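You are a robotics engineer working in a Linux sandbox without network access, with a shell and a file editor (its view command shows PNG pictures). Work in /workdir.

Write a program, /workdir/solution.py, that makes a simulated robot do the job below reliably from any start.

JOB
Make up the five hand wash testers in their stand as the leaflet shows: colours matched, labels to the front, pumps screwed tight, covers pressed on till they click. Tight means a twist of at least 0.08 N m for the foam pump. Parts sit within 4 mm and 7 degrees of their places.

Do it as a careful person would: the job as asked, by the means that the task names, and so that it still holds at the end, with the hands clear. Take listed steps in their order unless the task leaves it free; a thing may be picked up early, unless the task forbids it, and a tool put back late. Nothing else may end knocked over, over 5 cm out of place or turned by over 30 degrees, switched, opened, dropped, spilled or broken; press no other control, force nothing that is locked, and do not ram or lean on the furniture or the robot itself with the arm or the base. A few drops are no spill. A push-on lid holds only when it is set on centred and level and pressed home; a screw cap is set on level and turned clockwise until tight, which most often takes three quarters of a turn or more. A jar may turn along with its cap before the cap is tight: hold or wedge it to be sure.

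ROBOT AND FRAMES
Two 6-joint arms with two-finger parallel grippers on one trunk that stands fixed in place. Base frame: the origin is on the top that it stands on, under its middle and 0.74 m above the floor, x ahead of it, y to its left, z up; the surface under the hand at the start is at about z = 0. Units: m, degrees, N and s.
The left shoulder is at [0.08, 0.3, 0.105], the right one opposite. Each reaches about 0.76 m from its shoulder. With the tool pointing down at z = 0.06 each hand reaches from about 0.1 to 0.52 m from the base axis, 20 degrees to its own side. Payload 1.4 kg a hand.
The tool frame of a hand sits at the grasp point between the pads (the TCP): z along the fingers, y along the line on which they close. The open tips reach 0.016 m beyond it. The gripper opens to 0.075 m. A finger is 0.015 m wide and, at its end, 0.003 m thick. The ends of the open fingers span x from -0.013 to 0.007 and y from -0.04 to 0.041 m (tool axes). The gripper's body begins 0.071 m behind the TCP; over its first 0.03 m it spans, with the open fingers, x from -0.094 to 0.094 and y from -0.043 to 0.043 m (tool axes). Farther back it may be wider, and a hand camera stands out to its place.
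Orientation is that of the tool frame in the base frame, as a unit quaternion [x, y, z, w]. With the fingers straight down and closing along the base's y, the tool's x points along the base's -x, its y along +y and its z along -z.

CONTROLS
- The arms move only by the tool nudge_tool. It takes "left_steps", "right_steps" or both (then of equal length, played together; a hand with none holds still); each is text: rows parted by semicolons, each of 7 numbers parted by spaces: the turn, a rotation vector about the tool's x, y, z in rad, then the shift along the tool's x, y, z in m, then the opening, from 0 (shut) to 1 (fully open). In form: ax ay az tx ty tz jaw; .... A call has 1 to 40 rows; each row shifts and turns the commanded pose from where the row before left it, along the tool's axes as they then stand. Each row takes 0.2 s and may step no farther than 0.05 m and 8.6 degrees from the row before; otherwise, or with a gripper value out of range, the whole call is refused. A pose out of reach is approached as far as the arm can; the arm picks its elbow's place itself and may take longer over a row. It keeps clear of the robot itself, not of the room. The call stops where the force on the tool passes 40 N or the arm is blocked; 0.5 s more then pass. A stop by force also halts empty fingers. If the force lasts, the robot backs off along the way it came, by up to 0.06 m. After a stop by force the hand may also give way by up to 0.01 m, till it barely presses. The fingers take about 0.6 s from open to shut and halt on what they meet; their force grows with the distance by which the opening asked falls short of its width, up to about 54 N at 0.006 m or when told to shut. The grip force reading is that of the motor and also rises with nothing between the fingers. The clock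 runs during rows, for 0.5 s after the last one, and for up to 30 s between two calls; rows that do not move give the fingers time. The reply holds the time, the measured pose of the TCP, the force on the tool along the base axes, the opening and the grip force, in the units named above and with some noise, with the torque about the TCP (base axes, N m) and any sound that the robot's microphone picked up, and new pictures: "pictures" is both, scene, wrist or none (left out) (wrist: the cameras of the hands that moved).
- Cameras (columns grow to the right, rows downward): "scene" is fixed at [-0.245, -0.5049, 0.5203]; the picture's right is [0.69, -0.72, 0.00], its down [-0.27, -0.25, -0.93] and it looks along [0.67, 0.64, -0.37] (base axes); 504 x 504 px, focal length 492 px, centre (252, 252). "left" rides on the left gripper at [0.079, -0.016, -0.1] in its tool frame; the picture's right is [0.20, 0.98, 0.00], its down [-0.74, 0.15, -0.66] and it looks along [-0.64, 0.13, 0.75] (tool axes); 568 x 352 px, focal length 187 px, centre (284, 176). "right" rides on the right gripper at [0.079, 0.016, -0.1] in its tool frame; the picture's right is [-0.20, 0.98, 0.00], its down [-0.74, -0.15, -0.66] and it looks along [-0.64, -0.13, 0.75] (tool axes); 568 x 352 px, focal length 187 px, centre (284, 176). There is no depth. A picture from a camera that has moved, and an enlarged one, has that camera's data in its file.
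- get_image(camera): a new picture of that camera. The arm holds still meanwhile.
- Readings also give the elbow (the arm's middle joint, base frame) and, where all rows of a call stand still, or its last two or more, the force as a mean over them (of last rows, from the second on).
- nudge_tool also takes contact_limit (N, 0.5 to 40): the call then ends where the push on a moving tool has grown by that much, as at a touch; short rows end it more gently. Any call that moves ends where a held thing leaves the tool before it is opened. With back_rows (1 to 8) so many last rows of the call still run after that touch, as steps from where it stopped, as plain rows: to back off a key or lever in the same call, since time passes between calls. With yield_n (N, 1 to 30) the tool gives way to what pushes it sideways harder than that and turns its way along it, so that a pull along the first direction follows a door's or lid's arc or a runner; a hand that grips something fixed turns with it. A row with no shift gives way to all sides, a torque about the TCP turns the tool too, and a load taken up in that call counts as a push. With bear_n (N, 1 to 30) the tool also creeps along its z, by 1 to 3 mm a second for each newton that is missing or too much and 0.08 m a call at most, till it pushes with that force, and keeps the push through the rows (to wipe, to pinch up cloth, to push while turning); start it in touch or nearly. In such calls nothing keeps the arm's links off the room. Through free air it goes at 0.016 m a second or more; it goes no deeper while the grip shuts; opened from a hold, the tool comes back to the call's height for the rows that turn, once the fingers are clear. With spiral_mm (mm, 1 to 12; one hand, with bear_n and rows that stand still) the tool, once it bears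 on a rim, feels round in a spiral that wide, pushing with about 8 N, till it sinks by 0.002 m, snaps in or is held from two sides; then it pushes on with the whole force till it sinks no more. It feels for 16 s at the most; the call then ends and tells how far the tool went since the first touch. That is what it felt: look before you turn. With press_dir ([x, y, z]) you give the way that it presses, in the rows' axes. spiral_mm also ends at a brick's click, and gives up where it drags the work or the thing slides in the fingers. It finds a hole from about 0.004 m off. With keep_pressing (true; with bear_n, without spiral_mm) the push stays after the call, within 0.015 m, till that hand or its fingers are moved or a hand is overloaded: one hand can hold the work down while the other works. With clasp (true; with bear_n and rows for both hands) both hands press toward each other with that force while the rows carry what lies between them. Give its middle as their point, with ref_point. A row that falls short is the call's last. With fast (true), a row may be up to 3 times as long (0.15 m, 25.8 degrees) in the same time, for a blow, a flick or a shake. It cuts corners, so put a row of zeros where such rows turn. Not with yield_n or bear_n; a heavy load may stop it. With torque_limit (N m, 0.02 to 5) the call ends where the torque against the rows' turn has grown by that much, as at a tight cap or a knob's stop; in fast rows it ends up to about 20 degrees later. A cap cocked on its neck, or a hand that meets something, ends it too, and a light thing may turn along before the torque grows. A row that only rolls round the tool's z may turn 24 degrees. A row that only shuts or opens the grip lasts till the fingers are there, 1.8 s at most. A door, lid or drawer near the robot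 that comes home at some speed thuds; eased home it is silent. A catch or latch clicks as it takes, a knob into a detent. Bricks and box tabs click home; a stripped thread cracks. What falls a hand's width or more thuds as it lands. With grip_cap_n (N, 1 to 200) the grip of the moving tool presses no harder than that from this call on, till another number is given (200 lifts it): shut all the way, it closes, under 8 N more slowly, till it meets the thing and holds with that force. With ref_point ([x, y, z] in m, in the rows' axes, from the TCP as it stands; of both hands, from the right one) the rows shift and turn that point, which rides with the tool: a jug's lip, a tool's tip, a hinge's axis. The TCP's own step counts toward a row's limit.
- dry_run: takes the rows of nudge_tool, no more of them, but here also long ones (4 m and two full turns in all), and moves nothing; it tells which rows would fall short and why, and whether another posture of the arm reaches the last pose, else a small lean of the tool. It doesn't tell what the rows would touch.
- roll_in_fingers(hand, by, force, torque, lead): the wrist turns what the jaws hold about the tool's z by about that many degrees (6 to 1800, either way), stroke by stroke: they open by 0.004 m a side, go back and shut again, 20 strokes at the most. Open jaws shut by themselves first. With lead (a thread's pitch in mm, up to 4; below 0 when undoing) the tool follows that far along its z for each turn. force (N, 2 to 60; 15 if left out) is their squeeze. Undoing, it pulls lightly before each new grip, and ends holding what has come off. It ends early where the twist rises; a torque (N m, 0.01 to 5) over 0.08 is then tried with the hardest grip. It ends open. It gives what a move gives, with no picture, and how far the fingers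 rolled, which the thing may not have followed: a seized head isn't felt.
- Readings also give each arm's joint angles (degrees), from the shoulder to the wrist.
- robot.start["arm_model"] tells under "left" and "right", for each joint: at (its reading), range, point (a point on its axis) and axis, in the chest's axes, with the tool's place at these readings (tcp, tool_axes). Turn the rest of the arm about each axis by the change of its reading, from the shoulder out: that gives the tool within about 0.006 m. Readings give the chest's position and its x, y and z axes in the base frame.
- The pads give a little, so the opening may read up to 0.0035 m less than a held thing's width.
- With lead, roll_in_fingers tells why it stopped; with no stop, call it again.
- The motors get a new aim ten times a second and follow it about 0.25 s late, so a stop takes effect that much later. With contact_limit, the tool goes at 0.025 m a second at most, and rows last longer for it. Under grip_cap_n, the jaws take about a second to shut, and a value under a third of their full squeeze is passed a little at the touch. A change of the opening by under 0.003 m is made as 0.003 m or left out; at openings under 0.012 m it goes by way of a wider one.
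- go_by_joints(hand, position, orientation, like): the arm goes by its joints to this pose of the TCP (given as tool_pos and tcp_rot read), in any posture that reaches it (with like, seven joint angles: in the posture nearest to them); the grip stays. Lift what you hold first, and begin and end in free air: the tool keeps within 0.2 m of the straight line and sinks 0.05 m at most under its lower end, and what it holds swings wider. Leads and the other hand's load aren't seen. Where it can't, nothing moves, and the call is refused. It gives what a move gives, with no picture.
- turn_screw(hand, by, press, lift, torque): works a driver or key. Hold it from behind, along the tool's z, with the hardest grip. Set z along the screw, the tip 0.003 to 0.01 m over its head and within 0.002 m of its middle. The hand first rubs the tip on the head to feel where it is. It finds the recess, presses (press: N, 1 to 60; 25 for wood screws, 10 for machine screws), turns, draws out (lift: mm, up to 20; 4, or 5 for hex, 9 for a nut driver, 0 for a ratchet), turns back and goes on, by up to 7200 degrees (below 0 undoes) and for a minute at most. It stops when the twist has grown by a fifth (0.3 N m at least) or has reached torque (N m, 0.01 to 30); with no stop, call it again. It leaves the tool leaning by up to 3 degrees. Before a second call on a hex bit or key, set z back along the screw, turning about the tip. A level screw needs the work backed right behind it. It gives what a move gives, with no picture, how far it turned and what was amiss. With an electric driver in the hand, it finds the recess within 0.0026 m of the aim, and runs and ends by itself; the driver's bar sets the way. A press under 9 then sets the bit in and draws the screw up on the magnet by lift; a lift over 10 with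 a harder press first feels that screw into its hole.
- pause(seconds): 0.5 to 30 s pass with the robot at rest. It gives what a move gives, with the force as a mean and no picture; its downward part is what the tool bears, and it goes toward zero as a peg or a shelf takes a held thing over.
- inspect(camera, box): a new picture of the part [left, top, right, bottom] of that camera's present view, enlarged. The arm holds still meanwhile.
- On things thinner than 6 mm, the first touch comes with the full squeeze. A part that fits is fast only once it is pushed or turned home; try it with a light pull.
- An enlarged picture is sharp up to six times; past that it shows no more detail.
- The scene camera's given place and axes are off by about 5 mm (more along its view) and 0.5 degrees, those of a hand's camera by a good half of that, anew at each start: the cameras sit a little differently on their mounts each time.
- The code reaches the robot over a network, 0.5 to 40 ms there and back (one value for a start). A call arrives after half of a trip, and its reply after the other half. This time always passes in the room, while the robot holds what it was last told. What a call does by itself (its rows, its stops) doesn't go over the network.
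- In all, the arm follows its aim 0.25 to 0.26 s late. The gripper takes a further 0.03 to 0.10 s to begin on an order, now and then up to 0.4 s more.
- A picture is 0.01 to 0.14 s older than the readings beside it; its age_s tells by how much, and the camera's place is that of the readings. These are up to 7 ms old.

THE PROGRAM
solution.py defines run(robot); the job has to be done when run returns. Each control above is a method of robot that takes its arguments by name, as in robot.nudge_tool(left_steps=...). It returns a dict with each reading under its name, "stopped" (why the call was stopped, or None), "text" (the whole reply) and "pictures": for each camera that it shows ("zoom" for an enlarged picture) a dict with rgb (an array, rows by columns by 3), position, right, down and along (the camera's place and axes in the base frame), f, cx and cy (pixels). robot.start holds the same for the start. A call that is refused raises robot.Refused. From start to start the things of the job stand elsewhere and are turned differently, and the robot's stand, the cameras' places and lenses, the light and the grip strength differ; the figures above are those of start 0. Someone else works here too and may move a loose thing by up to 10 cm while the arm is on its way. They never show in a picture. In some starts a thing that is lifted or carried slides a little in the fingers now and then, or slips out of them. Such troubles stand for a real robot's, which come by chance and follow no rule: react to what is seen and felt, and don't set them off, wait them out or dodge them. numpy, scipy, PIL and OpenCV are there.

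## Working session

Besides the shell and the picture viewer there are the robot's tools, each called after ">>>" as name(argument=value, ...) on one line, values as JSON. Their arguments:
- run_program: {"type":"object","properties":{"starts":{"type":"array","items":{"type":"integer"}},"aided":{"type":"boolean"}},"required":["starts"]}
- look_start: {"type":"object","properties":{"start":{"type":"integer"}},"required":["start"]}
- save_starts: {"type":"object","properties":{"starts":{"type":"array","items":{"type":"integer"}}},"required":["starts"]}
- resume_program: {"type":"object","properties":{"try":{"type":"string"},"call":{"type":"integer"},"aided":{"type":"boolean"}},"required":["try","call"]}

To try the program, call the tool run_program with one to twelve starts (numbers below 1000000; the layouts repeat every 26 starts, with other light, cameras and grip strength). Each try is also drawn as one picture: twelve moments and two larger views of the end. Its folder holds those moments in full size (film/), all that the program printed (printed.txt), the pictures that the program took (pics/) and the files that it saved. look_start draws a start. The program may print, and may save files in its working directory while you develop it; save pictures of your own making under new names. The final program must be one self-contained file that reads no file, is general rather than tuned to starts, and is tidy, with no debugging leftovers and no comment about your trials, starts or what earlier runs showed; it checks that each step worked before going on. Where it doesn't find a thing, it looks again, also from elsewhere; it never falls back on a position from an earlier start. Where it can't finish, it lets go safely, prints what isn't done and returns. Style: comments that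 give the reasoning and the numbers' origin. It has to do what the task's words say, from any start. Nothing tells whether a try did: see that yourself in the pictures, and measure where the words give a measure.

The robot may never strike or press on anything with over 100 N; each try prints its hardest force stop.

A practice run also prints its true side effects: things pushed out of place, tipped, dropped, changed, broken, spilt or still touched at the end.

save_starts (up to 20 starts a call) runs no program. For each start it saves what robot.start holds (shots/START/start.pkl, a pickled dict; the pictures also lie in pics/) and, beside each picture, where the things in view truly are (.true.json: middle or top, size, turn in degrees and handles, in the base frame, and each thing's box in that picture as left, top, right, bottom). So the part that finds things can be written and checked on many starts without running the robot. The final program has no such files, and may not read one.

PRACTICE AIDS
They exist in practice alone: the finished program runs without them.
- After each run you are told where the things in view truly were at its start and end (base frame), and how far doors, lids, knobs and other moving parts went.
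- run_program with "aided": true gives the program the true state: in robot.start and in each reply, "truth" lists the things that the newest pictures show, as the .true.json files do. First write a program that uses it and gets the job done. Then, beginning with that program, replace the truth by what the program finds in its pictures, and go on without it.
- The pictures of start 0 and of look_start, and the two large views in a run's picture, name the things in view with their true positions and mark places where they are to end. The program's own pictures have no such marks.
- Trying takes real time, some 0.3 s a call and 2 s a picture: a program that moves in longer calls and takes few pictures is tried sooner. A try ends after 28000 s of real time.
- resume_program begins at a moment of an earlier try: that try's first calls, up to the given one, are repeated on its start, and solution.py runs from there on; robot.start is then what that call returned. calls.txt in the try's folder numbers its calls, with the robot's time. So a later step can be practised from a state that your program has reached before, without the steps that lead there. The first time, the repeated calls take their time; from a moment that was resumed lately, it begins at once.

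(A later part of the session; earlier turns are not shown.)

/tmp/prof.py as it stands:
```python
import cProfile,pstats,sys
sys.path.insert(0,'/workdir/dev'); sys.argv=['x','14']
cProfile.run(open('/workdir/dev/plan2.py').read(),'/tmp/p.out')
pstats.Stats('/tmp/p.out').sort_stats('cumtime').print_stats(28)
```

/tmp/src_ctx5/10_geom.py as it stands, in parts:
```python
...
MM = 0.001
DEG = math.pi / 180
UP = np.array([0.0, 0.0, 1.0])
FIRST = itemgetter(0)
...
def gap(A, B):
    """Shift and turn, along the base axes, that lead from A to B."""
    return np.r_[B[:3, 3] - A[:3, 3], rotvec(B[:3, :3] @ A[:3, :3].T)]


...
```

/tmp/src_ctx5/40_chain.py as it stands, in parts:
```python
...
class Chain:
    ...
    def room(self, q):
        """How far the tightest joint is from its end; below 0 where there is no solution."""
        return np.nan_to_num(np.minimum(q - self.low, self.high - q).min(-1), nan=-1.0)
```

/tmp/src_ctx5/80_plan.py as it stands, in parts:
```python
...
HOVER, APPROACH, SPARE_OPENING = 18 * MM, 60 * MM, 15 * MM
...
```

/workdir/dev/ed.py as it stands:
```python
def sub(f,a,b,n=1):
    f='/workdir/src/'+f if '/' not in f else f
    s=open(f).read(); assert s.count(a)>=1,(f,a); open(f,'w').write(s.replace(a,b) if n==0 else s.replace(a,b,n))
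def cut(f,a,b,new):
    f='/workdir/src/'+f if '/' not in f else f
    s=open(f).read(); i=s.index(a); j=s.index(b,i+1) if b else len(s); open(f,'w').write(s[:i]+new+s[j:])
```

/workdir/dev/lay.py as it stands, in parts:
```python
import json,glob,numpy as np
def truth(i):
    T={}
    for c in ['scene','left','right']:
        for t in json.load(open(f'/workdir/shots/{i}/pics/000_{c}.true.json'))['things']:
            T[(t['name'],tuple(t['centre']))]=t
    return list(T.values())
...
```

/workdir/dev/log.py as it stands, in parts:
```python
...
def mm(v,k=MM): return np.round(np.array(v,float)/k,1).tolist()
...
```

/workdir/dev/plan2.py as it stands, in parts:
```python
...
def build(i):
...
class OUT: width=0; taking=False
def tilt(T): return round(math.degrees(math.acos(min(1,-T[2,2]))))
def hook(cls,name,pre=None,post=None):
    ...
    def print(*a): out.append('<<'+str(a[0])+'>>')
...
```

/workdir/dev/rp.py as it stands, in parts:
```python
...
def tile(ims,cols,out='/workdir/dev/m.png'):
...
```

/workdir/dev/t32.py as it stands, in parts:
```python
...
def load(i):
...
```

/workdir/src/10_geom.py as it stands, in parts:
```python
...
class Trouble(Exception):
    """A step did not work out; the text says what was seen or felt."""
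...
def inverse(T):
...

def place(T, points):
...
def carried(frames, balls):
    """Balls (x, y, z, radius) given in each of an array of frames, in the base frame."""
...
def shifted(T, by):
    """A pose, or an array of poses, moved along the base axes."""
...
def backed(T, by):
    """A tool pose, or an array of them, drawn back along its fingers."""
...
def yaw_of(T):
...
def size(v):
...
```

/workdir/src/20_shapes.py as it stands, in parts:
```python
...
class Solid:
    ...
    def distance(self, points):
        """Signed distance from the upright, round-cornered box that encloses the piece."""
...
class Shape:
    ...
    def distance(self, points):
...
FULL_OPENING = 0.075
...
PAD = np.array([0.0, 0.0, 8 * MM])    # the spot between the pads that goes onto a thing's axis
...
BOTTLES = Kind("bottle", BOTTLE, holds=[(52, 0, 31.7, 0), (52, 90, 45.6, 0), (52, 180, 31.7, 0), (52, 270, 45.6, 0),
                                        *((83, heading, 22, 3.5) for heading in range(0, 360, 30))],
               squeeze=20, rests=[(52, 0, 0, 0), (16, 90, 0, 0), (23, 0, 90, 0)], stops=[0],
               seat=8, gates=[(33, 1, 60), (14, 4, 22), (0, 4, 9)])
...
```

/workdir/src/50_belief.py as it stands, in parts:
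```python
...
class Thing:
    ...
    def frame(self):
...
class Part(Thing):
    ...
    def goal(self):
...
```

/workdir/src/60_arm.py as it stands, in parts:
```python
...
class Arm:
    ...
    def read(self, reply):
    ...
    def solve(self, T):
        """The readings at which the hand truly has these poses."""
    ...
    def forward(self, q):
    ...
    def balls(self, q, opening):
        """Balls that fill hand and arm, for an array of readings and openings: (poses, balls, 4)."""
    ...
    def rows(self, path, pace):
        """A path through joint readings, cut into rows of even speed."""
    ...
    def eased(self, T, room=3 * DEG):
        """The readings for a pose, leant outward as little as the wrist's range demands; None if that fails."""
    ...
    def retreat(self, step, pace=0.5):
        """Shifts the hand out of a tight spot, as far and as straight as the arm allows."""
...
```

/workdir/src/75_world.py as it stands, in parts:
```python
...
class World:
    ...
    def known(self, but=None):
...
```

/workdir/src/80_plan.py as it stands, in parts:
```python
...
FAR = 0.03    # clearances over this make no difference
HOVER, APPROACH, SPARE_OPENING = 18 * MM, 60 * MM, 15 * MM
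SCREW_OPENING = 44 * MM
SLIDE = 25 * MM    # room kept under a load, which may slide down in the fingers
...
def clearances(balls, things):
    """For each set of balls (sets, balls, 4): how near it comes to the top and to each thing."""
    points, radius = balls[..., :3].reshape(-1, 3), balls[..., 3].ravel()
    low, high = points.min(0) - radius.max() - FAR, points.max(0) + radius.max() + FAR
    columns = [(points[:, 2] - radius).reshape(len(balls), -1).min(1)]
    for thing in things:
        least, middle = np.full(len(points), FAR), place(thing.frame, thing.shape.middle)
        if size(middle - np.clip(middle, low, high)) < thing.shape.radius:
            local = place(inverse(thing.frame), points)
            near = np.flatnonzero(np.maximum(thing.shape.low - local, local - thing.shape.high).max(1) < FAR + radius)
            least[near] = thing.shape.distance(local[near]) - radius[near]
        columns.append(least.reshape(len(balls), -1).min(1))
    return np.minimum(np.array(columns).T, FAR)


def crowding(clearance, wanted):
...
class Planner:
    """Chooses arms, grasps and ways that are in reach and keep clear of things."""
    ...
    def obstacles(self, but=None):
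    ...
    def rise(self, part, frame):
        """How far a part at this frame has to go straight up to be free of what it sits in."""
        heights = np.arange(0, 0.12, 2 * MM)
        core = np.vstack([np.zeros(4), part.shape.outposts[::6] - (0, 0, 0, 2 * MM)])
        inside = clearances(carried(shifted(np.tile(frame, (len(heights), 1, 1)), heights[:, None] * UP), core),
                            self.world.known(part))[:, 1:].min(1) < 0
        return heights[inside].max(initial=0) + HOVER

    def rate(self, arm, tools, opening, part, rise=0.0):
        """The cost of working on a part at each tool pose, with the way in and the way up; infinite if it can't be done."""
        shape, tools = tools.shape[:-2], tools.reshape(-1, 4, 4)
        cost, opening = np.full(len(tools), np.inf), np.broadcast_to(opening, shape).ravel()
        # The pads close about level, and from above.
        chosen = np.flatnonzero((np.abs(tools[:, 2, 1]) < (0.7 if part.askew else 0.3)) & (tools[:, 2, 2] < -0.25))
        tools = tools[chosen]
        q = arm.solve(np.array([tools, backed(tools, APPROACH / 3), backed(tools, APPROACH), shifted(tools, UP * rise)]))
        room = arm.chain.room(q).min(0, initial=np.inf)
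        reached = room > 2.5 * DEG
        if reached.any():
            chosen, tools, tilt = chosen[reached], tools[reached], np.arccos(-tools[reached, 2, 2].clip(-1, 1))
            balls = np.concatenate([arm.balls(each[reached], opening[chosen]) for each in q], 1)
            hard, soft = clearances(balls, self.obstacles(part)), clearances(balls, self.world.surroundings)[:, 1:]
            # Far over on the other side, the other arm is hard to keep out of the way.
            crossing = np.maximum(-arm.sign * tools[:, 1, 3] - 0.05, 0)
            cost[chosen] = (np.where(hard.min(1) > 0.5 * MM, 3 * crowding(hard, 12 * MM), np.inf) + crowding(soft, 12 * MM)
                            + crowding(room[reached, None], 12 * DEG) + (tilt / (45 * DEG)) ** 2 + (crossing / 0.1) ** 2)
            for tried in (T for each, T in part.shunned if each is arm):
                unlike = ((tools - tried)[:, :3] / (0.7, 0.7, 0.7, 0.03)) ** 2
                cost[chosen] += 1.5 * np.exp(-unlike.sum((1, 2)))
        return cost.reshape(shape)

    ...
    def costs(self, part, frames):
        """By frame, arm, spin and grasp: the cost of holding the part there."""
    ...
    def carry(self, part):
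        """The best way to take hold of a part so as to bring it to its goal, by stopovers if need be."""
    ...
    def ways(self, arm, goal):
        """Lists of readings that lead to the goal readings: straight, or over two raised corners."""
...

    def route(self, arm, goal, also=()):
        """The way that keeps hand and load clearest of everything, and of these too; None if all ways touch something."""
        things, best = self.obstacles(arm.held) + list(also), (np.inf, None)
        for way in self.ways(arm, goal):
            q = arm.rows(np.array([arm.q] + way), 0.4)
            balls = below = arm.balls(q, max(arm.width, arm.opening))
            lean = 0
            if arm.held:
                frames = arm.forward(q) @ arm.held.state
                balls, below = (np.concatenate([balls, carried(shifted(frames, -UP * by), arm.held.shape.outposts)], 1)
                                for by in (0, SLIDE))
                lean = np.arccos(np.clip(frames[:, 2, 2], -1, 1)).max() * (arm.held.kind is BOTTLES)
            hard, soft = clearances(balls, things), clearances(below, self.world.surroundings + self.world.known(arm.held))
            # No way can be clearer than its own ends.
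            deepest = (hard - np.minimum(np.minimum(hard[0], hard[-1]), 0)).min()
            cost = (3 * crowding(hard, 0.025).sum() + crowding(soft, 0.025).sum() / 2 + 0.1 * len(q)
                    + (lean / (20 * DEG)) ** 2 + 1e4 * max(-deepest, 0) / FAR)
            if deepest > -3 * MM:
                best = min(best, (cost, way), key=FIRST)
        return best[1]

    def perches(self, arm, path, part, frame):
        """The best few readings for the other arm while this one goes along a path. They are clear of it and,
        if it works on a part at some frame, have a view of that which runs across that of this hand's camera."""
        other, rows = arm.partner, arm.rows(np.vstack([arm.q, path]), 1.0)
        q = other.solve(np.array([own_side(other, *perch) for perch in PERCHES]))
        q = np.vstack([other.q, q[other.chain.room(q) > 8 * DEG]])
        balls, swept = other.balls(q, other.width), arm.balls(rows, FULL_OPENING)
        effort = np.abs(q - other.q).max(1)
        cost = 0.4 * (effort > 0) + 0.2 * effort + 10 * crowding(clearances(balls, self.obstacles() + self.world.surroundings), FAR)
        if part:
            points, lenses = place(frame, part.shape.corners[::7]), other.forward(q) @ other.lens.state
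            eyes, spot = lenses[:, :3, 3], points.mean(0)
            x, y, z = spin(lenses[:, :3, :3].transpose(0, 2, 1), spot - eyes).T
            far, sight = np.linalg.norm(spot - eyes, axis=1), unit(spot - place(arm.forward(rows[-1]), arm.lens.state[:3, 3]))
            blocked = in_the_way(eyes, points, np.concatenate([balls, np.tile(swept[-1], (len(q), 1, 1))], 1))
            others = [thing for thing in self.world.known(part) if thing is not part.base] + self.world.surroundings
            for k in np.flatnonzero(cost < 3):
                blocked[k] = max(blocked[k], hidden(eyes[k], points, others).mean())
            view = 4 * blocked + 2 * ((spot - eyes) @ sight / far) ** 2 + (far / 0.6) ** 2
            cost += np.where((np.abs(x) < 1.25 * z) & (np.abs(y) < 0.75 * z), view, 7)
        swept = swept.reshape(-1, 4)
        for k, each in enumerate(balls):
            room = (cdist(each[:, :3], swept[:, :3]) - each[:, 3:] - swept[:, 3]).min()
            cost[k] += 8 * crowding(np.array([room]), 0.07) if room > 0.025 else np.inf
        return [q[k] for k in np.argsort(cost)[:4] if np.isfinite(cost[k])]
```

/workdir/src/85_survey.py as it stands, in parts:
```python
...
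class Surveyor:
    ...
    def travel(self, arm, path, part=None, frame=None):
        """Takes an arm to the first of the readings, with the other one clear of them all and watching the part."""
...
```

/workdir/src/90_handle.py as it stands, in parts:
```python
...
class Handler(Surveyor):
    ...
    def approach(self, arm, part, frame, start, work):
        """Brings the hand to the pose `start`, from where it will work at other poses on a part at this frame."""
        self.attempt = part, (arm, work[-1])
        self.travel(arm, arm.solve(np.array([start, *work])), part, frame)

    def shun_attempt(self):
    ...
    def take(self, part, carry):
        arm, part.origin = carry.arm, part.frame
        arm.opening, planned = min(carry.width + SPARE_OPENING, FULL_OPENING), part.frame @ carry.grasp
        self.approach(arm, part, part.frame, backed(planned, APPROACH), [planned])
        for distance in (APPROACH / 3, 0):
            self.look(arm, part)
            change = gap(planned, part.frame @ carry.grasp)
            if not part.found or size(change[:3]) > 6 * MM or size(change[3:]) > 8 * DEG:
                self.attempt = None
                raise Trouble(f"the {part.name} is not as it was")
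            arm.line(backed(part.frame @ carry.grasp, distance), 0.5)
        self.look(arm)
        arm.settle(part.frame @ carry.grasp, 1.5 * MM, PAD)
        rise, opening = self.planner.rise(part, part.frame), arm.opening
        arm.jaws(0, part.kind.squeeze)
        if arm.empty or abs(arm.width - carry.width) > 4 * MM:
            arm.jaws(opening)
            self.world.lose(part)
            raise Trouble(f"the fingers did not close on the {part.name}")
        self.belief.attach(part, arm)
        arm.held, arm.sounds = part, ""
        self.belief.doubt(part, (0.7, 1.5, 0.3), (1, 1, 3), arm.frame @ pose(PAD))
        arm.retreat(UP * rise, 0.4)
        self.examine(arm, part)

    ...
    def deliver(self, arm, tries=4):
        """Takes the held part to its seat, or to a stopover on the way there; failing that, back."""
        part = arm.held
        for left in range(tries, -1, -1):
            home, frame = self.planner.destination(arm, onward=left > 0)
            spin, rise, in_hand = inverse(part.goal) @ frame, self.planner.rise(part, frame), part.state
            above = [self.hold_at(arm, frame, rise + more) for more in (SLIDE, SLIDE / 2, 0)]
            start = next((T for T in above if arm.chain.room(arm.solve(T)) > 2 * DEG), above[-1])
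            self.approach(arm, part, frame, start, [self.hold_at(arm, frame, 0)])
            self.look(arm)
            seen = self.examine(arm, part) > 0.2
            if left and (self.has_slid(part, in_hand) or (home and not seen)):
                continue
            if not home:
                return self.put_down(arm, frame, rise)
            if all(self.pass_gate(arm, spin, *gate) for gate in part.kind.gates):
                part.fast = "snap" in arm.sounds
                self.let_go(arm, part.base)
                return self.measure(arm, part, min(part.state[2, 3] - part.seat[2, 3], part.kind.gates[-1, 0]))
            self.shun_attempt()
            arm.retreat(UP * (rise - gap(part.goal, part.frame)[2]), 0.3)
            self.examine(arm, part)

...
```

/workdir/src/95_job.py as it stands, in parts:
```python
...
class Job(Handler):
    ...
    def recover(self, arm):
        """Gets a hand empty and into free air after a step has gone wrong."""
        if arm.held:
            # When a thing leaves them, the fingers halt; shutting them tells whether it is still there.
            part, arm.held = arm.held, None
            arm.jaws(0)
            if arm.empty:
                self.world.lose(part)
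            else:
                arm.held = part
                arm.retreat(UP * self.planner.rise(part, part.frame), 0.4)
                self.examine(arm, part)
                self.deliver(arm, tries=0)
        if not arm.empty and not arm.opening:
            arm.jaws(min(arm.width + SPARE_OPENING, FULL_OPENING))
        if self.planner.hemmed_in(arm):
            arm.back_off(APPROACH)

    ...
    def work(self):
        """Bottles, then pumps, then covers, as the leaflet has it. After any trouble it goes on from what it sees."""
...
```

```bash
cd /workdir && cat dev/ed.py && python3 - <<'E'
exec(open('dev/ed.py').read())
sub('src/80_plan.py','''    points, radius = balls[..., :3].reshape(-1, 3), balls[..., 3].ravel()
    low, high = points.min(0) - radius.max() - FAR, points.max(0) + radius.max() + FAR
    columns = [(points[:, 2] - radius).reshape(len(balls), -1).min(1)]
    for thing in things:
        least, middle = np.full(len(points), FAR), place(thing.frame, thing.shape.middle)
        if size(middle - np.clip(middle, low, high)) < thing.shape.radius:
            local = place(inverse(thing.frame), points)
            near = np.flatnonzero(np.maximum(thing.shape.low - local, local - thing.shape.high).max(1) < FAR + radius)
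            least[near] = thing.shape.distance(local[near]) - radius[near]
        columns.append(least.reshape(len(balls), -1).min(1))
    return np.minimum(np.array(columns).T, FAR)
''','''    least = np.full((len(balls), 1 + len(things)), FAR)
    least[:, 0] = np.minimum((balls[..., 2] - balls[..., 3]).min(1), FAR)
    x, y, z, radius = np.ascontiguousarray(balls.reshape(-1, 4).T)
    for column, thing in zip(least.T[1:], things):
        corners, near = place(thing.frame, thing.shape.corners), np.arange(len(x))
        for values, low, high in zip((z, y, x), corners.min(0)[::-1] - FAR, corners.max(0)[::-1] + FAR):
            near = near[np.abs(values[near] - (low + high) / 2) - radius[near] < (high - low) / 2]
        if len(near):
            local = place(inverse(thing.frame), np.c_[x[near], y[near], z[near]])
            np.minimum.at(column, near // balls.shape[1], thing.shape.distance(local) - radius[near])
    return least
''')
E
python3 /tmp/prof.py 2>&1 | cut -c1-150 | sed -E 's#/workdir/##' | grep -v '^$' | head -32
```

```text
def sub(f,a,b,n=1):
    f='/workdir/src/'+f if '/' not in f else f
    s=open(f).read(); assert s.count(a)>=1,(f,a); open(f,'w').write(s.replace(a,b) if n==0 else s.replace(a,b,n))
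def cut(f,a,b,new):
    f='/workdir/src/'+f if '/' not in f else f
    s=open(f).read(); i=s.index(a); j=s.index(b,i+1) if b else len(s); open(f,'w').write(s[:i]+new+s[j:])
14 26s bl0.1 bl0.3 bl0.8 bl1.3 bl5.7[w46 z52 t40 roll0.00 hard18 soft[30 30 14 30 30]] ->[368.0, 202.0] bl0.1 pr17.1[w4 z15 t14 roll0.25 hard10 soft[3
Tue Dec 29 06:53:04 2026    /tmp/p.out
         16664265 function calls (16593181 primitive calls) in 26.975 seconds
   Ordered by: cumulative time
   List reduced from 2452 to 28 due to restriction <28>
   ncalls  tottime  percall  cumtime  percall filename:lineno(function)
    397/1    0.008    0.000   26.976   26.976 {built-in method builtins.exec}
        1    0.000    0.000   26.211   26.211 src/95_job.py:137(work)
       13    0.000    0.000   26.195    2.015 src/95_job.py:125(work_through)
       30    0.001    0.000   26.194    0.873 src/95_job.py:83(advance)
       47    0.000    0.000   13.057    0.278 src/90_handle.py:10(approach)
       47    0.002    0.000   13.023    0.277 src/85_survey.py:36(travel)
      281    0.255    0.001   11.017    0.039 src/80_plan.py:92(rate)
     3319    6.746    0.002   10.850    0.003 src/80_plan.py:29(clearances)
      255    0.079    0.000   10.810    0.042 src/80_plan.py:115(rate_grasps)
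      116    0.007    0.000   10.676    0.092 src/80_plan.py:136(costs)
       77    0.041    0.001    9.954    0.129 src/80_plan.py:229(route)
       17    0.003    0.000    8.910    0.524 src/90_handle.py:51(deliver)
       43    0.001    0.000    8.583    0.200 <string>:35(g)
       51    0.003    0.000    8.391    0.165 src/80_plan.py:151(carry)
       11    0.001    0.000    7.067    0.642 src/80_plan.py:141(detours)
       17    0.001    0.000    5.510    0.324 src/90_handle.py:22(take)
     1794    0.242    0.000    5.375    0.003 src/60_arm.py:207(eased)
     1265    0.013    0.000    4.853    0.004 src/80_plan.py:212(ways)
       44    0.001    0.000    3.715    0.084 src/85_survey.py:22(shift)
    48762    1.003    0.000    3.138    0.000 src/40_chain.py:6(turns)
       42    0.296    0.007    3.044    0.072 src/80_plan.py:250(perches)
     2301    0.029    0.000    2.945    0.001 src/60_arm.py:94(solve)
     2301    0.816    0.000    2.862    0.001 src/40_chain.py:59(solve)
     6593    0.554    0.000    2.823    0.000 src/40_chain.py:39(links)
```

```bash
cd /workdir && cat > dev/t35.py <<'E'
import sys; A=sys.argv[1:]; sys.argv=sys.argv[:1]
exec(open('/workdir/dev/plan2.py').read())
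_r=Planner.route
def route(s,arm,goal,also=()):
    r=_r(s,arm,goal,also)
    if r is None and not also:
        things=s.obstacles(arm.held); names=['top']+[t.name or 'fixed' for t in things]
        print('from',mm(arm.frame[:3,3]),tilt(arm.frame),np.degrees(arm.q).round(),'to',mm(arm.forward(goal)[:3,3]),tilt(arm.forward(goal)),np.degrees(goal).round())
        for way in s.ways(arm,goal):
            q=arm.rows(np.array([arm.q]+way),.4); h=clearances(arm.balls(q,max(arm.width,arm.opening)),things); d=h-np.minimum(np.minimum(h[0],h[-1]),0); k,j=np.unravel_index(d.argmin(),d.shape)
            print(len(way),[ (mm(arm.forward(w)[:3,3]),tilt(arm.forward(w))) for w in way[:-1]],names[j],mm(d.min()),k,len(q))
        raise SystemExit
    return r
Planner.route=route
out=[]; S=build(int(A[0])); S.work()
E
cd dev; python3 t35.py 14 | cut -c1-220
```

```text
from [204.4, 175.0, 127.1] 70 [  -6.  -22.  138.   81.   22. -111.] to [204.3, 111.4, 162.3] 0 [ 42.  -5. 101.  83.  91.  70.]
1 [] fixed -29.1 15 55
3 [([204.9, 175.2, 129.9], 70), ([204.3, 111.4, 162.3], 0)] fixed -29.0 15 55
3 [([204.9, 175.2, 129.9], 70), ([204.3, 111.4, 170.0], 2)] fixed -29.5 15 55
3 [([204.9, 175.2, 129.9], 70), ([204.3, 111.4, 210.0], 12)] fixed -28.0 14 56
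3 [([204.9, 175.2, 129.9], 70), ([204.3, 111.4, 250.0], 20)] fixed -24.5 13 57
3 [([204.9, 175.2, 129.9], 70), ([204.3, 111.4, 300.0], 32)] fixed -20.3 12 59
4 [([204.9, 175.2, 129.9], 70), ([183.2, 170.9, 252.2], 57), ([204.3, 111.4, 300.0], 32)] fixed -15.1 8 55
```

```bash
cd /workdir && python3 - <<'E'
exec(open('dev/ed.py').read())
cut('80_plan.py','    def route(self','    def perches(','''    def route(self, arm, goal, also=()):
        """The way that keeps hand and load clearest of everything, and of these too; None if all ways touch something."""
        things, shunned = self.obstacles(arm.held) + list(also), self.world.surroundings + self.world.known(arm.held)

        def judged(way):
            q = arm.rows(np.vstack([arm.q, *way]), 0.4)
            balls = below = arm.balls(q, max(arm.width, arm.opening))
            lean = 0
            if arm.held:
                frames = arm.forward(q) @ arm.held.state
                balls, below = (np.concatenate([balls, carried(shifted(frames, -UP * by), arm.held.shape.outposts)], 1)
                                for by in (0, SLIDE))
                lean = np.arccos(np.clip(frames[:, 2, 2], -1, 1)).max() * (arm.held.kind is BOTTLES)
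            hard, soft = clearances(balls, things), clearances(below, shunned)
            # No way can be clearer than its own ends.
            depth = max((np.minimum(np.minimum(hard[0], hard[-1]), 0) - hard).max(), 0)
            cost = 3 * crowding(hard, 0.025).sum() + crowding(soft, 0.025).sum() / 2 + 0.1 * len(q) + (lean / (20 * DEG)) ** 2
            return cost + 1e4 * depth / FAR, depth, way

        best = min(map(judged, self.ways(arm, goal)), key=FIRST)
        if best[1] > 1 * MM:
            # Where all of those touch something, the best one's corners are shaken at random to free it.
            chance, (low, high) = np.random.default_rng(0), (arm.chain.low + 3 * DEG, arm.chain.high - 3 * DEG)
            way = best[2] if len(best[2]) > 1 else list(np.linspace(arm.q, goal, 4)[1:])
            for _ in range(400):
                way, k = list(way), chance.integers(len(way) - 1)
                way[k] = np.clip(way[k] + chance.normal(size=6) * chance.choice((4, 12)) * DEG * (1, 1, 1, 2, 2, 3), low, high)
                best = min(best, judged(way), key=FIRST)
                way = best[2] if len(best[2]) > 1 else way
        return best[2] if best[1] < 3 * MM else None

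''')
E
cd dev; python3 plan2.py 14 | cut -c1-700
```

```text
14 24s bl0.1 bl0.3 bl0.8 bl1.3 bl5.7[w46 z52 t40 roll0.00 hard18 soft[30 30 14 30 30]] ->[368.0, 202.0] bl0.1 pr17.1[w4 z15 t14 roll0.25 hard10 soft[30 30 30 20 12]] ->[386.0, 100.0] pl9.7[w33 z70 t16 roll0.00 hard8 soft[30 30 14 30 30]] ->[386.0, 100.0] pl4.7[w33 z70 t36 roll-0.00 hard7 soft[30 30  3 30 30]] home t70 s12 pr2.3 s8 pl2.4 s8 pr2.6[w33 z70 t20 roll-0.00 hard3 soft[30 30 30 30 30]] s8 pl3.3[w33 z70 t29 roll-0.00 hard3 soft[30 30 30 30 30]] s8 cl0.3 cl0.3 cl0.5 cl0.5 cl0.9 <<All five testers are made up.>>
```

```bash
cd /workdir && (timeout 570 python3 dev/plan2.py 9 13 1 2 4 5 6 8 11 15 19 20 24 > /tmp/a.txt 2>&1 &  timeout 570 python3 dev/plan2.py 0 3 7 10 12 16 17 18 21 22 23 25 > /tmp/b.txt 2>&1; wait); cat /tmp/a.txt /tmp/b.txt | sed -E 's/ (p[lr][2-5]\.[0-9])\[w33 z70 t[0-4]?[0-9] [^]]*\]\]/ \1/g; s/ roll-?0.0[0-9]//g; s/ soft\[30 30 30 30 30\]//g; s/ s[0-9]+//g; s/ [bc][lr][01]\.[0-9]//g; s/ +/ /g; s/<<All five.*//' | cut -c1-420
```

```text
9 35s bl4.9[w32 z52 t20 hard7 soft[30 30 22 30 30]] ->[344.0, 100.0] bl6.4[w46 z52 t20 hard4] ->[242.0, -8.0] bl8.6[w32 z52 t20 hard19 soft[ 30 30 -22 30 30]] pr22.5[w19 z96 t42 hard1 soft[ 30 30 30 -10 -24]] home t60 pr2.1 pr2.5 pr2.8 pr4.9 
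13 38s bl4.1[w22 z83 t20 hard30] bl4.4[w46 z52 t10 hard30 soft[30 30 13 30 30]] ->[170.0, -20.0] bl5.9[w32 z52 t20 hard28 soft[27 30 -2 30 30]] ->[170.0, -20.0] bl6.7[w32 z52 t50 hard23] ->[170.0, -20.0] pl11.7[w4 z15 t16 roll-0.25 hard19 soft[30 30 24 30 30]] ->[176.0, -68.0] pr4.5 home t70 pr2.6 pr2.5 pl3.5 home t40 pr4.0 
1 34s bl4.1[w22 z83 t20 hard30] pr13.6[w4 z28 t29 roll0.25 hard10 soft[30 30 6 18 4]] ->[176.0, -110.0] pr5.0 home t70 pr3.3 pr3.1 pl3.4 home t40 pl4.0 home t40 
2 20s bl3.6[w32 z52 t20 hard15 soft[30 30 -3 30 30]] pr14.9[w4 z28 t21 roll-0.25 hard8 soft[30 30 30 5 0]] ->[140.0, -116.0] pr5.9 home t70 pl1.9 pr2.2 pr2.3 pl3.3 
4 41s br4.2[w32 z52 t0 hard25] ->[140.0, -74.0] bl4.3[w32 z52 t10 hard30 soft[30 30 26 30 30]] ->[140.0, -74.0] pr17.4[w33 z70 t13 hard2 soft[30 30 -4 4 6]] ->[230.0, -206.0] pr5.6 home t70 pr2.5 pr2.6 pl3.1 pl4.0 
5 31s bl3.2[w32 z52 t0 hard1 soft[30 30 16 30 30]] pr16.3[w4 z28 t22 roll-0.25 hard7 soft[30 30 12 7 6]] ->[194.0, -212.0] pr8.0[w33 z70 t36 hard7] home t70 pl2.3 pl2.4 pr2.5 pr15.5[w19 z96 t61 hard12] home t60 
6 22s bl4.2[w32 z52 t10 hard30 soft[30 30 15 30 30]] ->[338.0, 232.0] bl4.5[w32 z52 t20 hard30 soft[30 30 17 30 30]] ->[140.0, 52.0] br11.6[w32 z52 t30 hard20 soft[ 30 30 -19 30 28]] ->[140.0, 52.0] <<no hand can bring the yellow bottle to its place>> pr2.6 pr2.9 pl3.2 pl3.5 <<Not done: yellow bottle, yellow cover, yellow pump>>
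8 23s bl2.4 pr12.0[w19 z96 t53 roll0.26 hard2 soft[30 30 30 12 13]] home t40 pr3.4 pr3.1 pl4.0 home t40 pl4.5 home t40 
11 24s bl8.0[w22 z83 t20 hard30 soft[28 30 7 30 30]] ->[170.0, -20.0] pr12.8[w4 z28 t16 roll0.25 hard15 soft[30 30 15 11 3]] ->[164.0, 70.0] pl5.1 home t70 pr2.7 pl2.9 pr3.1 pl3.8 
15 15s pr15.5[w19 z96 t29 roll-0.26 hard1 soft[30 30 30 28 30]] home t70 pr2.4 pl2.5 pl2.6 pl3.7 
19 54s bl4.4[w32 z52 t20 hard30] ->[158.0, 76.0] bl5.7[w32 z52 t30 hard30 soft[ 30 30 -13 30 30]] bl6.7[w46 z52 t50 hard10] ->[158.0, -50.0] pr14.0[w4 z15 t19 roll0.25 hard15 soft[30 30 10 11 1]] ->[152.0, 82.0] pl5.9 home t70 pr2.7 pr2.9 pr4.0 pl5.6 home t40 
20 37s bl6.1[w46 z52 t40 hard7] ->[164.0, 28.0] pr12.1[w4 z15 t8 hard10 soft[27 30 14 10 10]] ->[176.0, -194.0] pr4.9 home t70 pr2.8 pr2.9 pl3.7 home t40 pl4.0 home t40 
24 31s bl2.4 home t40 pr13.0[w4 z15 t23 roll0.25 hard14 soft[30 30 16 14 7]] ->[236.0, -212.0] pr5.4 home t70 pr2.5 pr2.7 pl3.2 pl4.0 
0 27s bl6.9[w32 z52 t40 hard30 soft[30 30 -1 30 30]] ->[140.0, 94.0] pr2.3 pl2.6 pr2.9 pl3.1 pl4.9 home t40 
3 24s bl4.0[w32 z52 t0 hard30 soft[30 30 23 30 30]] ->[374.0, 196.0] bl8.6[w32 z52 t20 hard7 soft[ 30 30 -11 30 30]] ->[362.0, 334.0] pr2.2 pr2.2 pr2.3 pr3.8 pl4.7 
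7 23s bl4.1[w32 z52 t10 hard23 soft[30 30 18 30 30]] ->[140.0, 94.0] bl4.4[w22 z83 t0 hard10] pr2.5 pl2.6 pl4.0 pr5.9 home t40 <<Not done: orange bottle, orange cover, orange pump>>
10 32s bl4.6[w32 z52 t20 hard9] ->[200.0, -8.0] pr2.6 pr2.7 pl3.1 pl3.8 home t40 pr4.6 home t40 
12 34s bl14.7[w22 z83 t70 hard20 soft[30 30 -6 30 30]] ->[182.0, -32.0] pr2.5 pr2.7 pr3.0 pl4.0 home t40 pr4.6 home t40 
16 35s bl4.2[w46 z52 t10 hard30] ->[140.0, 94.0] bl4.5[w32 z52 t20 hard30 soft[30 30 13 30 30]] ->[140.0, 94.0] pr2.4 pr2.4 pr3.1 pr4.3 pl4.7 home t40 
17 17s bl4.2[w32 z52 t10 hard30 soft[30 30 9 30 30]] ->[392.0, 220.0] pr2.2 pr2.2 pr2.3 pl3.6 pr3.9 
18 35s bl5.8[w46 z52 t30 hard22 soft[30 30 23 30 30]] ->[386.0, 268.0] bl15.1[w22 z83 t70 hard14 soft[30 30 -2 30 30]] ->[140.0, -116.0] pr2.2 pl2.3 pl2.4 pl5.4 pr15.0[w19 z96 t60 hard24] home t60 <<Not done: blue cover, orange cover>>
21 29s bl9.7[w32 z52 t30 hard30 soft[ 30 30 -14 30 30]] ->[146.0, 4.0] pr2.5 pr2.5 pr2.5 pl4.0 pr4.0 
22 19s bl3.1[w46 z52 t30 hard7 soft[30 30 4 30 30]] pr2.3 pr2.4 pl2.5 pr3.3 pr5.6 home t40 
23 18s bl5.9[w32 z52 t20 hard13 soft[ 30 30 -16 30 30]] pr2.1 pl2.2 pr2.2 pl3.3 pr6.2[w33 z70 t40 hard3] home t40 
25 26s bl3.8[w46 z52 t10 hard1] bl14.7[w22 z83 t70 hard16 soft[30 30 -6 30 30]] ->[194.0, -2.0] pl2.4 pr2.6 pr3.0 pl3.7 pl5.4[w33 z70 t50 hard3] home t50 cl2.5 home t40 
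```

```bash
cd /workdir && cat > dev/t36.py <<'E'
import sys; A=sys.argv[1:]; sys.argv=sys.argv[:1]
exec(open('/workdir/dev/plan2.py').read())
def adv(s,parts):
    if parts[0].kind.name==A[1] and not any(p.placed for p in parts):
        for p in parts:
            tk=s.planner.costs(p,p.frame[None])[0]+p.kind.costs; go=s.planner.costs(p,p.goal[None])[0].min(1)
            print('   ',p.name,mm(p.frame[:3,3]),'yaw %.0f'%(yaw_of(p.frame)/DEG),'take',tk.min((1,2)).round(1),'goal',mm(p.goal[:2,3]),go.min(1).round(1),'direct %.1f'%(tk+go[:,None]).min(),'all %.1f'%s.planner.carry(p).cost)
        print()
hook(Job,'advance',adv)
out=[]; S=build(int(A[0])); W=S.world
print('stand',mm(W.stand.frame[:2,3]),yaw_of(W.stand.frame)/DEG,'rack',mm(W.rack.frame[:2,3]),yaw_of(W.rack.frame)/DEG,'wall',S.planner.fixed[-1].shape.low[1])
if A[1]=='bottle': W.pumps=W.covers=[]
else: W.covers=[]
S.work(); print(*out)
E
cd dev; python3 t36.py 6 bottle | cut -c1-320; python3 t36.py 5 pump | cut -c1-160| tail -22
```

```text
stand [231.4, 53.9] -82.99739185306578 rack [398.6, -105.8] -90.51010986797179 wall 0.4488291723899491
    pink bottle [216.2, 362.7, 0.5] yaw -33 take [0.1 inf] goal [212.9, 204.8] [0.  2.7] direct 0.1 all 0.1
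    yellow bottle [317.3, 417.8, 0.2] yaw 28 take [7.2 inf] goal [222.2, 129.4] [0.  0.8] direct inf all 14.8
    green bottle [493.4, -236.8, -0.1] yaw 13 take [inf  7.] goal [231.4, 53.9] [0.  0.1] direct inf all 11.6
    blue bottle [423.3, 187.2, -0.0] yaw 157 take [0.  4.6] goal [240.7, -21.5] [0. 0.] direct inf all 4.2
    orange bottle [454.8, 348.6, -0.2] yaw 172 take [0.2 inf] goal [250.0, -96.9] [0.4 0. ] direct inf all 4.5

    yellow bottle [317.3, 417.8, 0.2] yaw 28 take [inf inf] goal [222.2, 129.4] [0.  0.8] direct inf all inf
    green bottle [493.4, -236.8, -0.1] yaw 13 take [inf  7.] goal [231.4, 53.9] [0.  0.1] direct inf all 11.6
    blue bottle [423.3, 187.2, -0.0] yaw 157 take [0.  4.6] goal [240.7, -21.5] [0. 0.] direct inf all 4.2
    orange bottle [454.8, 348.6, -0.2] yaw 172 take [0.2 inf] goal [250.0, -96.9] [0.4 0. ] direct inf all 4.5

    yellow bottle [317.3, 417.8, 0.2] yaw 28 take [inf inf] goal [222.2, 129.4] [0.  0.8] direct inf all inf
    green bottle [493.4, -236.8, -0.1] yaw 13 take [inf  7.] goal [231.4, 53.9] [0.  0.1] direct inf all 11.6
    blue bottle [338.0, 232.0, 0.0] yaw 180 take [0.  4.9] goal [240.7, -21.5] [0. 0.] direct 0.1 all 0.1
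    orange bottle [454.8, 348.6, -0.2] yaw 172 take [0.2 inf] goal [250.0, -96.9] [0.4 0. ] direct inf all 4.5

    yellow bottle [317.3, 417.8, 0.2] yaw 28 take [inf inf] goal [222.2, 129.4] [0.  0.8] direct inf all inf
    green bottle [493.4, -236.8, -0.1] yaw 13 take [inf  7.] goal [231.4, 53.9] [0.  0.1] direct inf all 11.6
    orange bottle [454.8, 348.6, -0.2] yaw 172 take [0.2 inf] goal [250.0, -96.9] [0.4 0. ] direct inf all 4.5

    yellow bottle [317.3, 417.8, 0.2] yaw 28 take [inf inf] goal [222.2, 129.4] [0.  0.8] direct inf all inf
    green bottle [493.4, -236.8, -0.1] yaw 13 take [inf  7.] goal [231.4, 53.9] [0.  0.1] direct inf all 11.8
    orange bottle [140.0, 52.0, 0.0] yaw 30 take [0. 0.] goal [250.0, -96.9] [0.4 0. ] direct 0.1 all 0.1

    yellow bottle [317.3, 417.8, 0.2] yaw 28 take [inf inf] goal [222.2, 129.4] [0.  0.8] direct inf all inf
    green bottle [493.4, -236.8, -0.1] yaw 13 take [inf  7.] goal [231.4, 53.9] [0.  0.1] direct inf all 11.6

    yellow bottle [317.3, 417.8, 0.2] yaw 28 take [inf inf] goal [222.2, 129.4] [0.  0.8] direct inf all inf
    green bottle [140.0, 52.0, 0.0] yaw 120 take [0. 0.] goal [231.4, 53.9] [0.  0.1] direct 0.1 all 0.1

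    yellow bottle [317.3, 417.8, 0.2] yaw 28 take [inf inf] goal [222.2, 129.4] [0.  0.8] direct inf all inf

no hand can bring the yellow bottle to its place
bl0.1 bl4.2[w32 z52 t10 roll0.01 hard30 soft[30 30 15 30 30]] ->[338.0, 232.0] bl0.1 bl4.5[w32 z52 t20 roll0.00 hard30 soft[30 30 17 30 30]] ->[140.0, 52.0] br0.1 br11.6[w32 z52 t30 roll0.00 hard20 soft[ 30  30 -19  30  28]] ->[140.0, 52.0] bl0.1

    pink pump [410.3, 52.3, 13.8] yaw 1 take [1.7 2. ] goal [202.0, 318.7] [inf 8.6] direct 15.6 all 15.6
    yellow pump [227.4, -269.9, 36.0] yaw -16 take [3.3 0.2] goal [211.9, 243.3] [0.6 4.7] direct 8.0 all 8.0
    green pump [408.6, 101.9, 13.7] yaw 2 take [1.8 3.3] goal [221.8, 168.0] [0.3 2.1] direct 2.3 all 2.3
    blue pump [409.1, 1.3, 13.6] yaw 1 take [2. 2.] goal [231.8, 92.6] [0.2 0.6] direct 2.4 all 2.4
    orange pump [409.6, -48.6, 13.5] yaw 6 take [2.3 1.9] goal [241.7, 17.3] [0.2 0.2] direct 2.5 all 2.5

    pink pump [410.3, 52.3, 13.8] yaw 1 take [1.7 2. ] goal [202.0, 318.7] [inf 8.6] direct 15.6 all 15.6
    green pump [408.6, 101.9, 13.7] yaw 2 take [1.8 3.3] goal [221.8, 168.0] [0.3 2.1] direct 2.3 all 2.3
    blue pump [409.1, 1.3, 13.6] yaw 1 take [2. 2.] goal [231.8, 92.6] [0.2 0.6] direct 2.4 all 2.4
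    orange pump [409.6, -48.6, 13.5] yaw 6 take [2.3 1.9] goal [241.7, 17.3] [0.2 0.2] direct 2.5 all 2.5

    pink pump [410.3, 52.3, 13.8] yaw 1 take [1.7 2. ] goal [202.0, 318.7] [inf 8.6] direct 15.6 all 15.6
    blue pump [409.1, 1.3, 13.6] yaw 1 take [2. 2.] goal [231.8, 92.6] [0.2 0.6] direct 2.4 all 2.4
    orange pump [409.6, -48.6, 13.5] yaw 6 take [2.3 1.9] goal [241.7, 17.3] [0.2 0.2] direct 2.5 all 2.5

    pink pump [410.3, 52.3, 13.8] yaw 1 take [1.7 2. ] goal [202.0, 318.7] [inf 8.6] direct 15.5 all 15.5
    orange pump [409.6, -48.6, 13.5] yaw 6 take [2.3 1.9] goal [241.7, 17.3] [0.2 0.2] direct 2.5 all 2.5

    pink pump [410.3, 52.3, 13.8] yaw 1 take [1.7 2. ] goal [202.0, 318.7] [inf 8.6] direct 15.5 all 15.5

bl0.0 bl0.0 bl0.0 bl0.6 bl3.2[w32 z52 t0 roll-0.00 hard1 soft[30 30 16 30 30]] pr16.3[w4 z28 t22 roll-0.25 hard7 soft[30 30 12  7  6]] ->[194.0, -212.0] pr8.0[w
```

```bash
cd /workdir && cat > dev/t37.py <<'E'
import sys; A=sys.argv[1:]; sys.argv=sys.argv[:1]
exec(open('/workdir/dev/plan2.py').read())
def why(S,arm,part,frame,n=12):
    P=S.planner; k=part.kind; tools=((frame@k.spins)[:,None]@k.grasps); op=np.broadcast_to(np.minimum(k.widths+SPARE_OPENING,FULL_OPENING),tools.shape[:2]).ravel(); G=np.tile(k.grasps,(len(k.spins),1,1)); tools=tools.reshape(-1,4,4)
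    rise=P.rise(part,frame); q=arm.solve(np.array([tools,backed(tools,APPROACH/3),backed(tools,APPROACH),shifted(tools,UP*rise)])); room=arm.chain.room(q); things=P.obstacles(part); names=['top']+[t.name or 'fixed%d'%P.fixed.index(t) for t in things]
    ok=np.flatnonzero((room.min(0)>-.3)&(tools[:,2,2]<-.25)&(np.abs(tools[:,2,1])<.3)); rows=[]
    H=np.array([clearances(arm.balls(e[ok],op[ok]),things) for e in q])
    for j,i in enumerate(ok):
        e,c=np.unravel_index(H[:,j].argmin(),H[:,j].shape); w=room[:,i].argmin(); jj=np.minimum(q[w,i]-arm.chain.low,arm.chain.high-q[w,i]).argmin()
        rows.append((min(H[:,j].min()/MM,room[:,i].min()/DEG-2),f'z{place(G[i],PAD)[2]/MM:.0f} tilt{tilt(tools[i])} toward{math.atan2(tools[i,1,2],tools[i,0,2])/DEG:.0f} xz{tools[i,2,0]:.1f} hard{H[e,j,c]/MM:.0f} {names[c]}@{e} room{room[w,i]/DEG:.0f} j{jj+1}@{w}'))
    for r in sorted(rows,reverse=True)[:n]: print('   ',r[1])
out=[]; S=build(int(A[0])); W=S.world
exec(A[1])
E
cd dev; python3 t37.py 6 "p=W.bottles[1]; why(S,S.arms[0],p,p.frame); print(mm(p.frame[:3,3]),lean_of(p.frame)/DEG,S.arms[0].offsets/DEG)"; python3 t37.py 5 "
for b in W.bottles: W.stack(b,0,2)
p=W.pumps[0]; why(S,S.arms[0],p,p.goal,8); print(); why(S,S.arms[1],p,p.goal,8)"
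```

```text
    z83 tilt70 toward58 xz-0.9 hard4 stand@2 room10 j5@2
    z52 tilt30 toward118 xz0.5 hard0 fixed3@0 room2 j4@2
    z52 tilt40 toward118 xz0.6 hard8 fixed3@3 room-3 j4@2
    z52 tilt50 toward118 xz0.8 hard5 orange cover@0 room-9 j4@2
    z52 tilt50 toward28 xz-0.8 hard-12 pink bottle@0 room22 j3@0
    z83 tilt10 toward148 xz0.2 hard-13 fixed3@0 room-5 j4@2
    z52 tilt40 toward118 xz-0.6 hard-15 fixed3@0 room-6 j4@2
    z83 tilt70 toward88 xz-0.9 hard18 top@0 room-13 j6@2
    z83 tilt20 toward148 xz0.3 hard-1 fixed3@0 room-13 j4@2
    z83 tilt70 toward28 xz-0.9 hard-15 pink bottle@0 room7 j3@1
    z52 tilt60 toward28 xz-0.9 hard-16 pink bottle@0 room12 j3@1
    z52 tilt50 toward118 xz-0.8 hard1 fixed3@0 room-15 j6@2
[317.3, 417.8, 0.2] 0.031982124261355015 [ 0.35  0.12 -0.95 -3.48  0.51 -0.24]
    z96 tilt20 toward8 xz-0.3 hard11 fixed1@0 room2 j4@3
    z70 tilt10 toward8 xz-0.2 hard4 pink bottle@0 room1 j4@3
    z70 tilt20 toward53 xz-0.3 hard3 pink bottle@0 room1 j4@3
    z96 tilt20 toward-7 xz-0.3 hard11 fixed1@0 room1 j4@3
    z96 tilt20 toward23 xz-0.3 hard11 fixed1@0 room1 j4@3
    z70 tilt10 toward-7 xz-0.2 hard4 pink bottle@0 room1 j4@3
    z70 tilt10 toward23 xz-0.2 hard4 pink bottle@0 room1 j4@3
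    z70 tilt10 toward-22 xz-0.2 hard4 pink bottle@0 room0 j4@3

    z96 tilt70 toward83 xz-0.9 hard14 green bottle@0 room42 j3@3
    z96 tilt60 toward82 xz-0.9 hard13 fixed1@0 room18 j3@3
    z70 tilt60 toward82 xz-0.9 hard6 fixed1@0 room28 j3@3
    z70 tilt70 toward83 xz-0.9 hard0 stand@0 room48 j3@3
    z96 tilt70 toward68 xz-0.9 hard-8 fixed1@0 room41 j3@3
    z96 tilt60 toward68 xz-0.9 hard-8 fixed1@0 room16 j3@3
    z70 tilt70 toward68 xz-0.9 hard-9 fixed1@0 room47 j3@3
    z70 tilt60 toward68 xz-0.9 hard-9 fixed1@0 room27 j3@3
```

```bash
cd /workdir && python3 - <<'E'
exec(open('dev/ed.py').read())
sub('80_plan.py','''        q = arm.solve(np.array([tools, backed(tools, APPROACH / 3), backed(tools, APPROACH), shifted(tools, UP * rise)]))
        room = arm.chain.room(q).min(0, initial=np.inf)
        reached = room > 2.5 * DEG
''','''        q = arm.solve(np.array([tools, backed(tools, APPROACH / 3), shifted(tools, UP * rise), backed(tools, APPROACH)]))
        room = arm.chain.room(q).min(0, initial=np.inf)
        # At the start of the way in, the hand may lean a little to spare its wrist.
        reached = arm.chain.room(np.array([*q[:3], q[3] - np.eye(6)[3] * 9 * DEG])).min(0, initial=np.inf) > 2.5 * DEG
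''')
sub('80_plan.py','return heights[inside].max(initial=0) + HOVER','return heights[inside].max(initial=0) + HOVER')
sub('80_plan.py','HOVER, APPROACH, SPARE_OPENING = 18 * MM,','HOVER, APPROACH, SPARE_OPENING = 9 * MM,')
sub('90_handle.py','''        self.travel(arm, arm.solve(np.array([start, *work])), part, frame)
''','''        first = arm.eased(start, 2 * DEG)
        if first is None:
            raise Trouble(f"the {arm.side} arm can't get to the {part.name}")
        self.travel(arm, [first, *arm.solve(np.array(work))], part, frame)
''')
sub('90_handle.py','arm.retreat(UP * rise, 0.4)','arm.retreat(UP * (rise + HOVER), 0.4)')
sub('90_handle.py','for more in (SLIDE, SLIDE / 2, 0)]','for more in np.linspace(SLIDE, 0, 3) + HOVER]')
sub('90_handle.py','arm.retreat(UP * (rise - gap(part.goal, part.frame)[2]), 0.3)','arm.retreat(UP * (rise + HOVER - gap(part.goal, part.frame)[2]), 0.3)')
sub('95_job.py','arm.retreat(UP * self.planner.rise(part, part.frame), 0.4)','arm.retreat(UP * (self.planner.rise(part, part.frame) + HOVER), 0.4)')
E
cat > dev/pl.sh <<'E'
cd /workdir; n=$#; h=$(( (n+1)/2 )); (timeout 570 python3 dev/plan2.py "${@:1:h}" > /tmp/a.txt 2>&1 &  timeout 570 python3 dev/plan2.py "${@:h+1}" > /tmp/b.txt 2>&1; wait); cat /tmp/a.txt /tmp/b.txt | sed -E 's/ (p[lr][2-5]\.[0-9])\[w33 z70 t[0-4]?[0-9] [^]]*\]\]/ \1/g; s/ roll-?0.0[0-9]//g; s/ soft\[30 30 30 30 30\]//g; s/ s[0-9]+//g; s/ [bc][lr][01]\.[0-9]//g; s/ +/ /g; s/<<All five.*//' | cut -c1-420
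E
bash dev/pl.sh 6 5 18 12 25 13
```

```text
6 36s bl4.5[w32 z52 t20 hard30 soft[30 30 17 30 30]] ->[140.0, 52.0] bl7.9[w46 z52 t40 hard8] ->[422.0, 358.0] br11.6[w32 z52 t30 hard20 soft[ 30 30 -19 30 28]] ->[140.0, 52.0] pr15.7[w4 z28 t20 roll-0.25 hard13 soft[30 30 28 -1 -6]] ->[200.0, -218.0] pr5.0 home t70 pr2.4 pr2.8 pl2.9 pl3.2 
5 31s bl2.0 pr16.3[w4 z28 t22 roll-0.25 hard7 soft[30 30 12 7 6]] ->[194.0, -212.0] pr8.0[w33 z70 t36 hard7] home t70 pl2.3 pl2.4 pr2.4 pl4.8 
18 39s bl5.8[w46 z52 t30 hard22 soft[30 30 23 30 30]] ->[386.0, 268.0] bl15.1[w22 z83 t70 hard14 soft[30 30 -2 30 30]] ->[140.0, -116.0] pl2.1 pr2.2 pl2.3 pl5.3 pl5.3 <<Not done: blue cover, orange cover>>
12 41s bl14.7[w22 z83 t70 hard20 soft[30 30 -6 30 30]] ->[182.0, -32.0] pr2.3 pr2.4 pr3.0 pl4.0 home t40 pr4.6 home t40 
25 30s bl3.8[w46 z52 t10 hard1] bl14.7[w22 z83 t70 hard16 soft[30 30 -6 30 30]] ->[194.0, -2.0] pl2.3 pr2.5 pr2.8 pl3.7 pl5.4[w33 z70 t50 hard3] home t50 cl2.5 home t40 
13 44s bl4.4[w46 z52 t10 hard30 soft[30 30 13 30 30]] ->[170.0, -20.0] bl5.9[w32 z52 t20 hard28 soft[27 30 -2 30 30]] ->[170.0, -20.0] bl6.7[w32 z52 t50 hard23] ->[170.0, -20.0] pl11.7[w4 z15 t16 roll-0.25 hard19 soft[30 30 24 30 30]] ->[176.0, -68.0] pr4.5 home t70 pr2.4 pr2.2 pl3.5 home t40 pr4.0 
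```

```bash
cd /workdir/dev && for i in 12 18 25; do python3 t37.py $i "
p=max(W.bottles,key=lambda p:S.planner.carry(p).cost); print(p.name,mm(p.frame[:3,3]),yaw_of(p.frame)/DEG,'rack',mm(W.rack.frame[:2,3])); why(S,S.arms[int(p.frame[1,3]<0)],p,p.frame,7)"; done
```

```text
pink bottle [605.0, 388.0, 0.0] -131.0 rack [450.0, -115.3]
    z52 tilt40 toward49 xz-0.6 hard10 blue bottle@0 room32 j3@3
    z52 tilt50 toward49 xz-0.8 hard2 blue bottle@0 room39 j5@2
    z52 tilt30 toward49 xz-0.5 hard-0 fixed3@0 room7 j3@2
    z83 tilt70 toward49 xz-0.9 hard-13 green cover@0 room23 j5@2
    z83 tilt20 toward49 xz0.3 hard-4 fixed3@0 room-16 j6@0
    z52 tilt20 toward49 xz0.3 hard-4 fixed3@0 room-16 j6@0
    z52 tilt30 toward49 xz0.5 hard-8 blue bottle@0 room-16 j6@0
yellow bottle [489.0, 462.0, 0.0] 127.00000000000001 rack [379.4, -9.9]
    z52 tilt40 toward37 xz-0.6 hard-19 fixed3@0 room61 j4@2
    z83 tilt20 toward7 xz-0.3 hard-20 fixed3@0 room19 j4@2
    z83 tilt70 toward67 xz-0.9 hard-22 green bottle@2 room13 j5@2
    z83 tilt70 toward7 xz-0.9 hard-23 pink bottle@1 room31 j3@2
    z83 tilt20 toward97 xz0.3 hard-26 fixed3@0 room-4 j4@2
    z52 tilt50 toward37 xz-0.8 hard-27 blue bottle@0 room53 j3@2
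    z52 tilt60 toward37 xz-0.9 hard-27 blue bottle@0 room39 j3@2
blue bottle [630.0, 381.0, 0.0] 29.000000000000004 rack [455.4, -34.0]
    z52 tilt50 toward29 xz-0.8 hard26 fixed3@0 room51 j3@3
    z52 tilt40 toward29 xz-0.6 hard17 fixed3@0 room32 j3@3
    z83 tilt70 toward59 xz-0.9 hard19 top@0 room14 j5@2
    z52 tilt60 toward29 xz-0.9 hard11 pink cover@2 room50 j5@2
    z83 tilt70 toward29 xz-0.9 hard7 pink cover@2 room46 j5@2
    z52 tilt30 toward29 xz-0.5 hard8 fixed3@0 room-3 j3@3
    z52 tilt70 toward29 xz-0.9 hard-13 pink cover@2 room46 j5@2
```

```bash
cd /workdir && ls runs/028_start41 | tr '\n' ' '; ls runs/028_start41/pics | wc -l; du -sh runs/028_start41/log.pkl runs/028_start41/pics; python3 -c "
import pickle
s,c,_=pickle.load(open('runs/028_start41/log.pkl','rb')); print(len(c),sum(len(r['pictures']) for n,k,r in c if not isinstance(r,str)))"; tail -3 runs/028_start41/calls.txt | cut -c1-150; grep -c dry runs/027_start9/calls.txt; free -m | head -2
```

```text
calls.txt ck114.pkl ck157.pkl ck187.pkl ck22.pkl ck222.pkl ck239.pkl ck277.pkl ck317.pkl ck361.pkl ck391.pkl ck445.pkl ck487.pkl ck545.pkl ck56.pkl ck572.pkl ck621.pkl ck623.pkl ck657.pkl ck674.pkl ck701.pkl ck715.pkl ck742.pkl ck757.pkl ck820.pkl ck833.pkl ck86.pkl ck863.pkl film film.png log.pkl moves.pkl pics printed.txt solution.py trace.txt 862
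129M	runs/028_start41/log.pkl
124M	runs/028_start41/pics
878 428
876 1266.2 s inspect
877 1266.3 s inspect
878 1270.1 s nudge_tool
320
               total        used        free      shared  buff/cache   available
Mem:            3984         332        3071          13         823        3652
```

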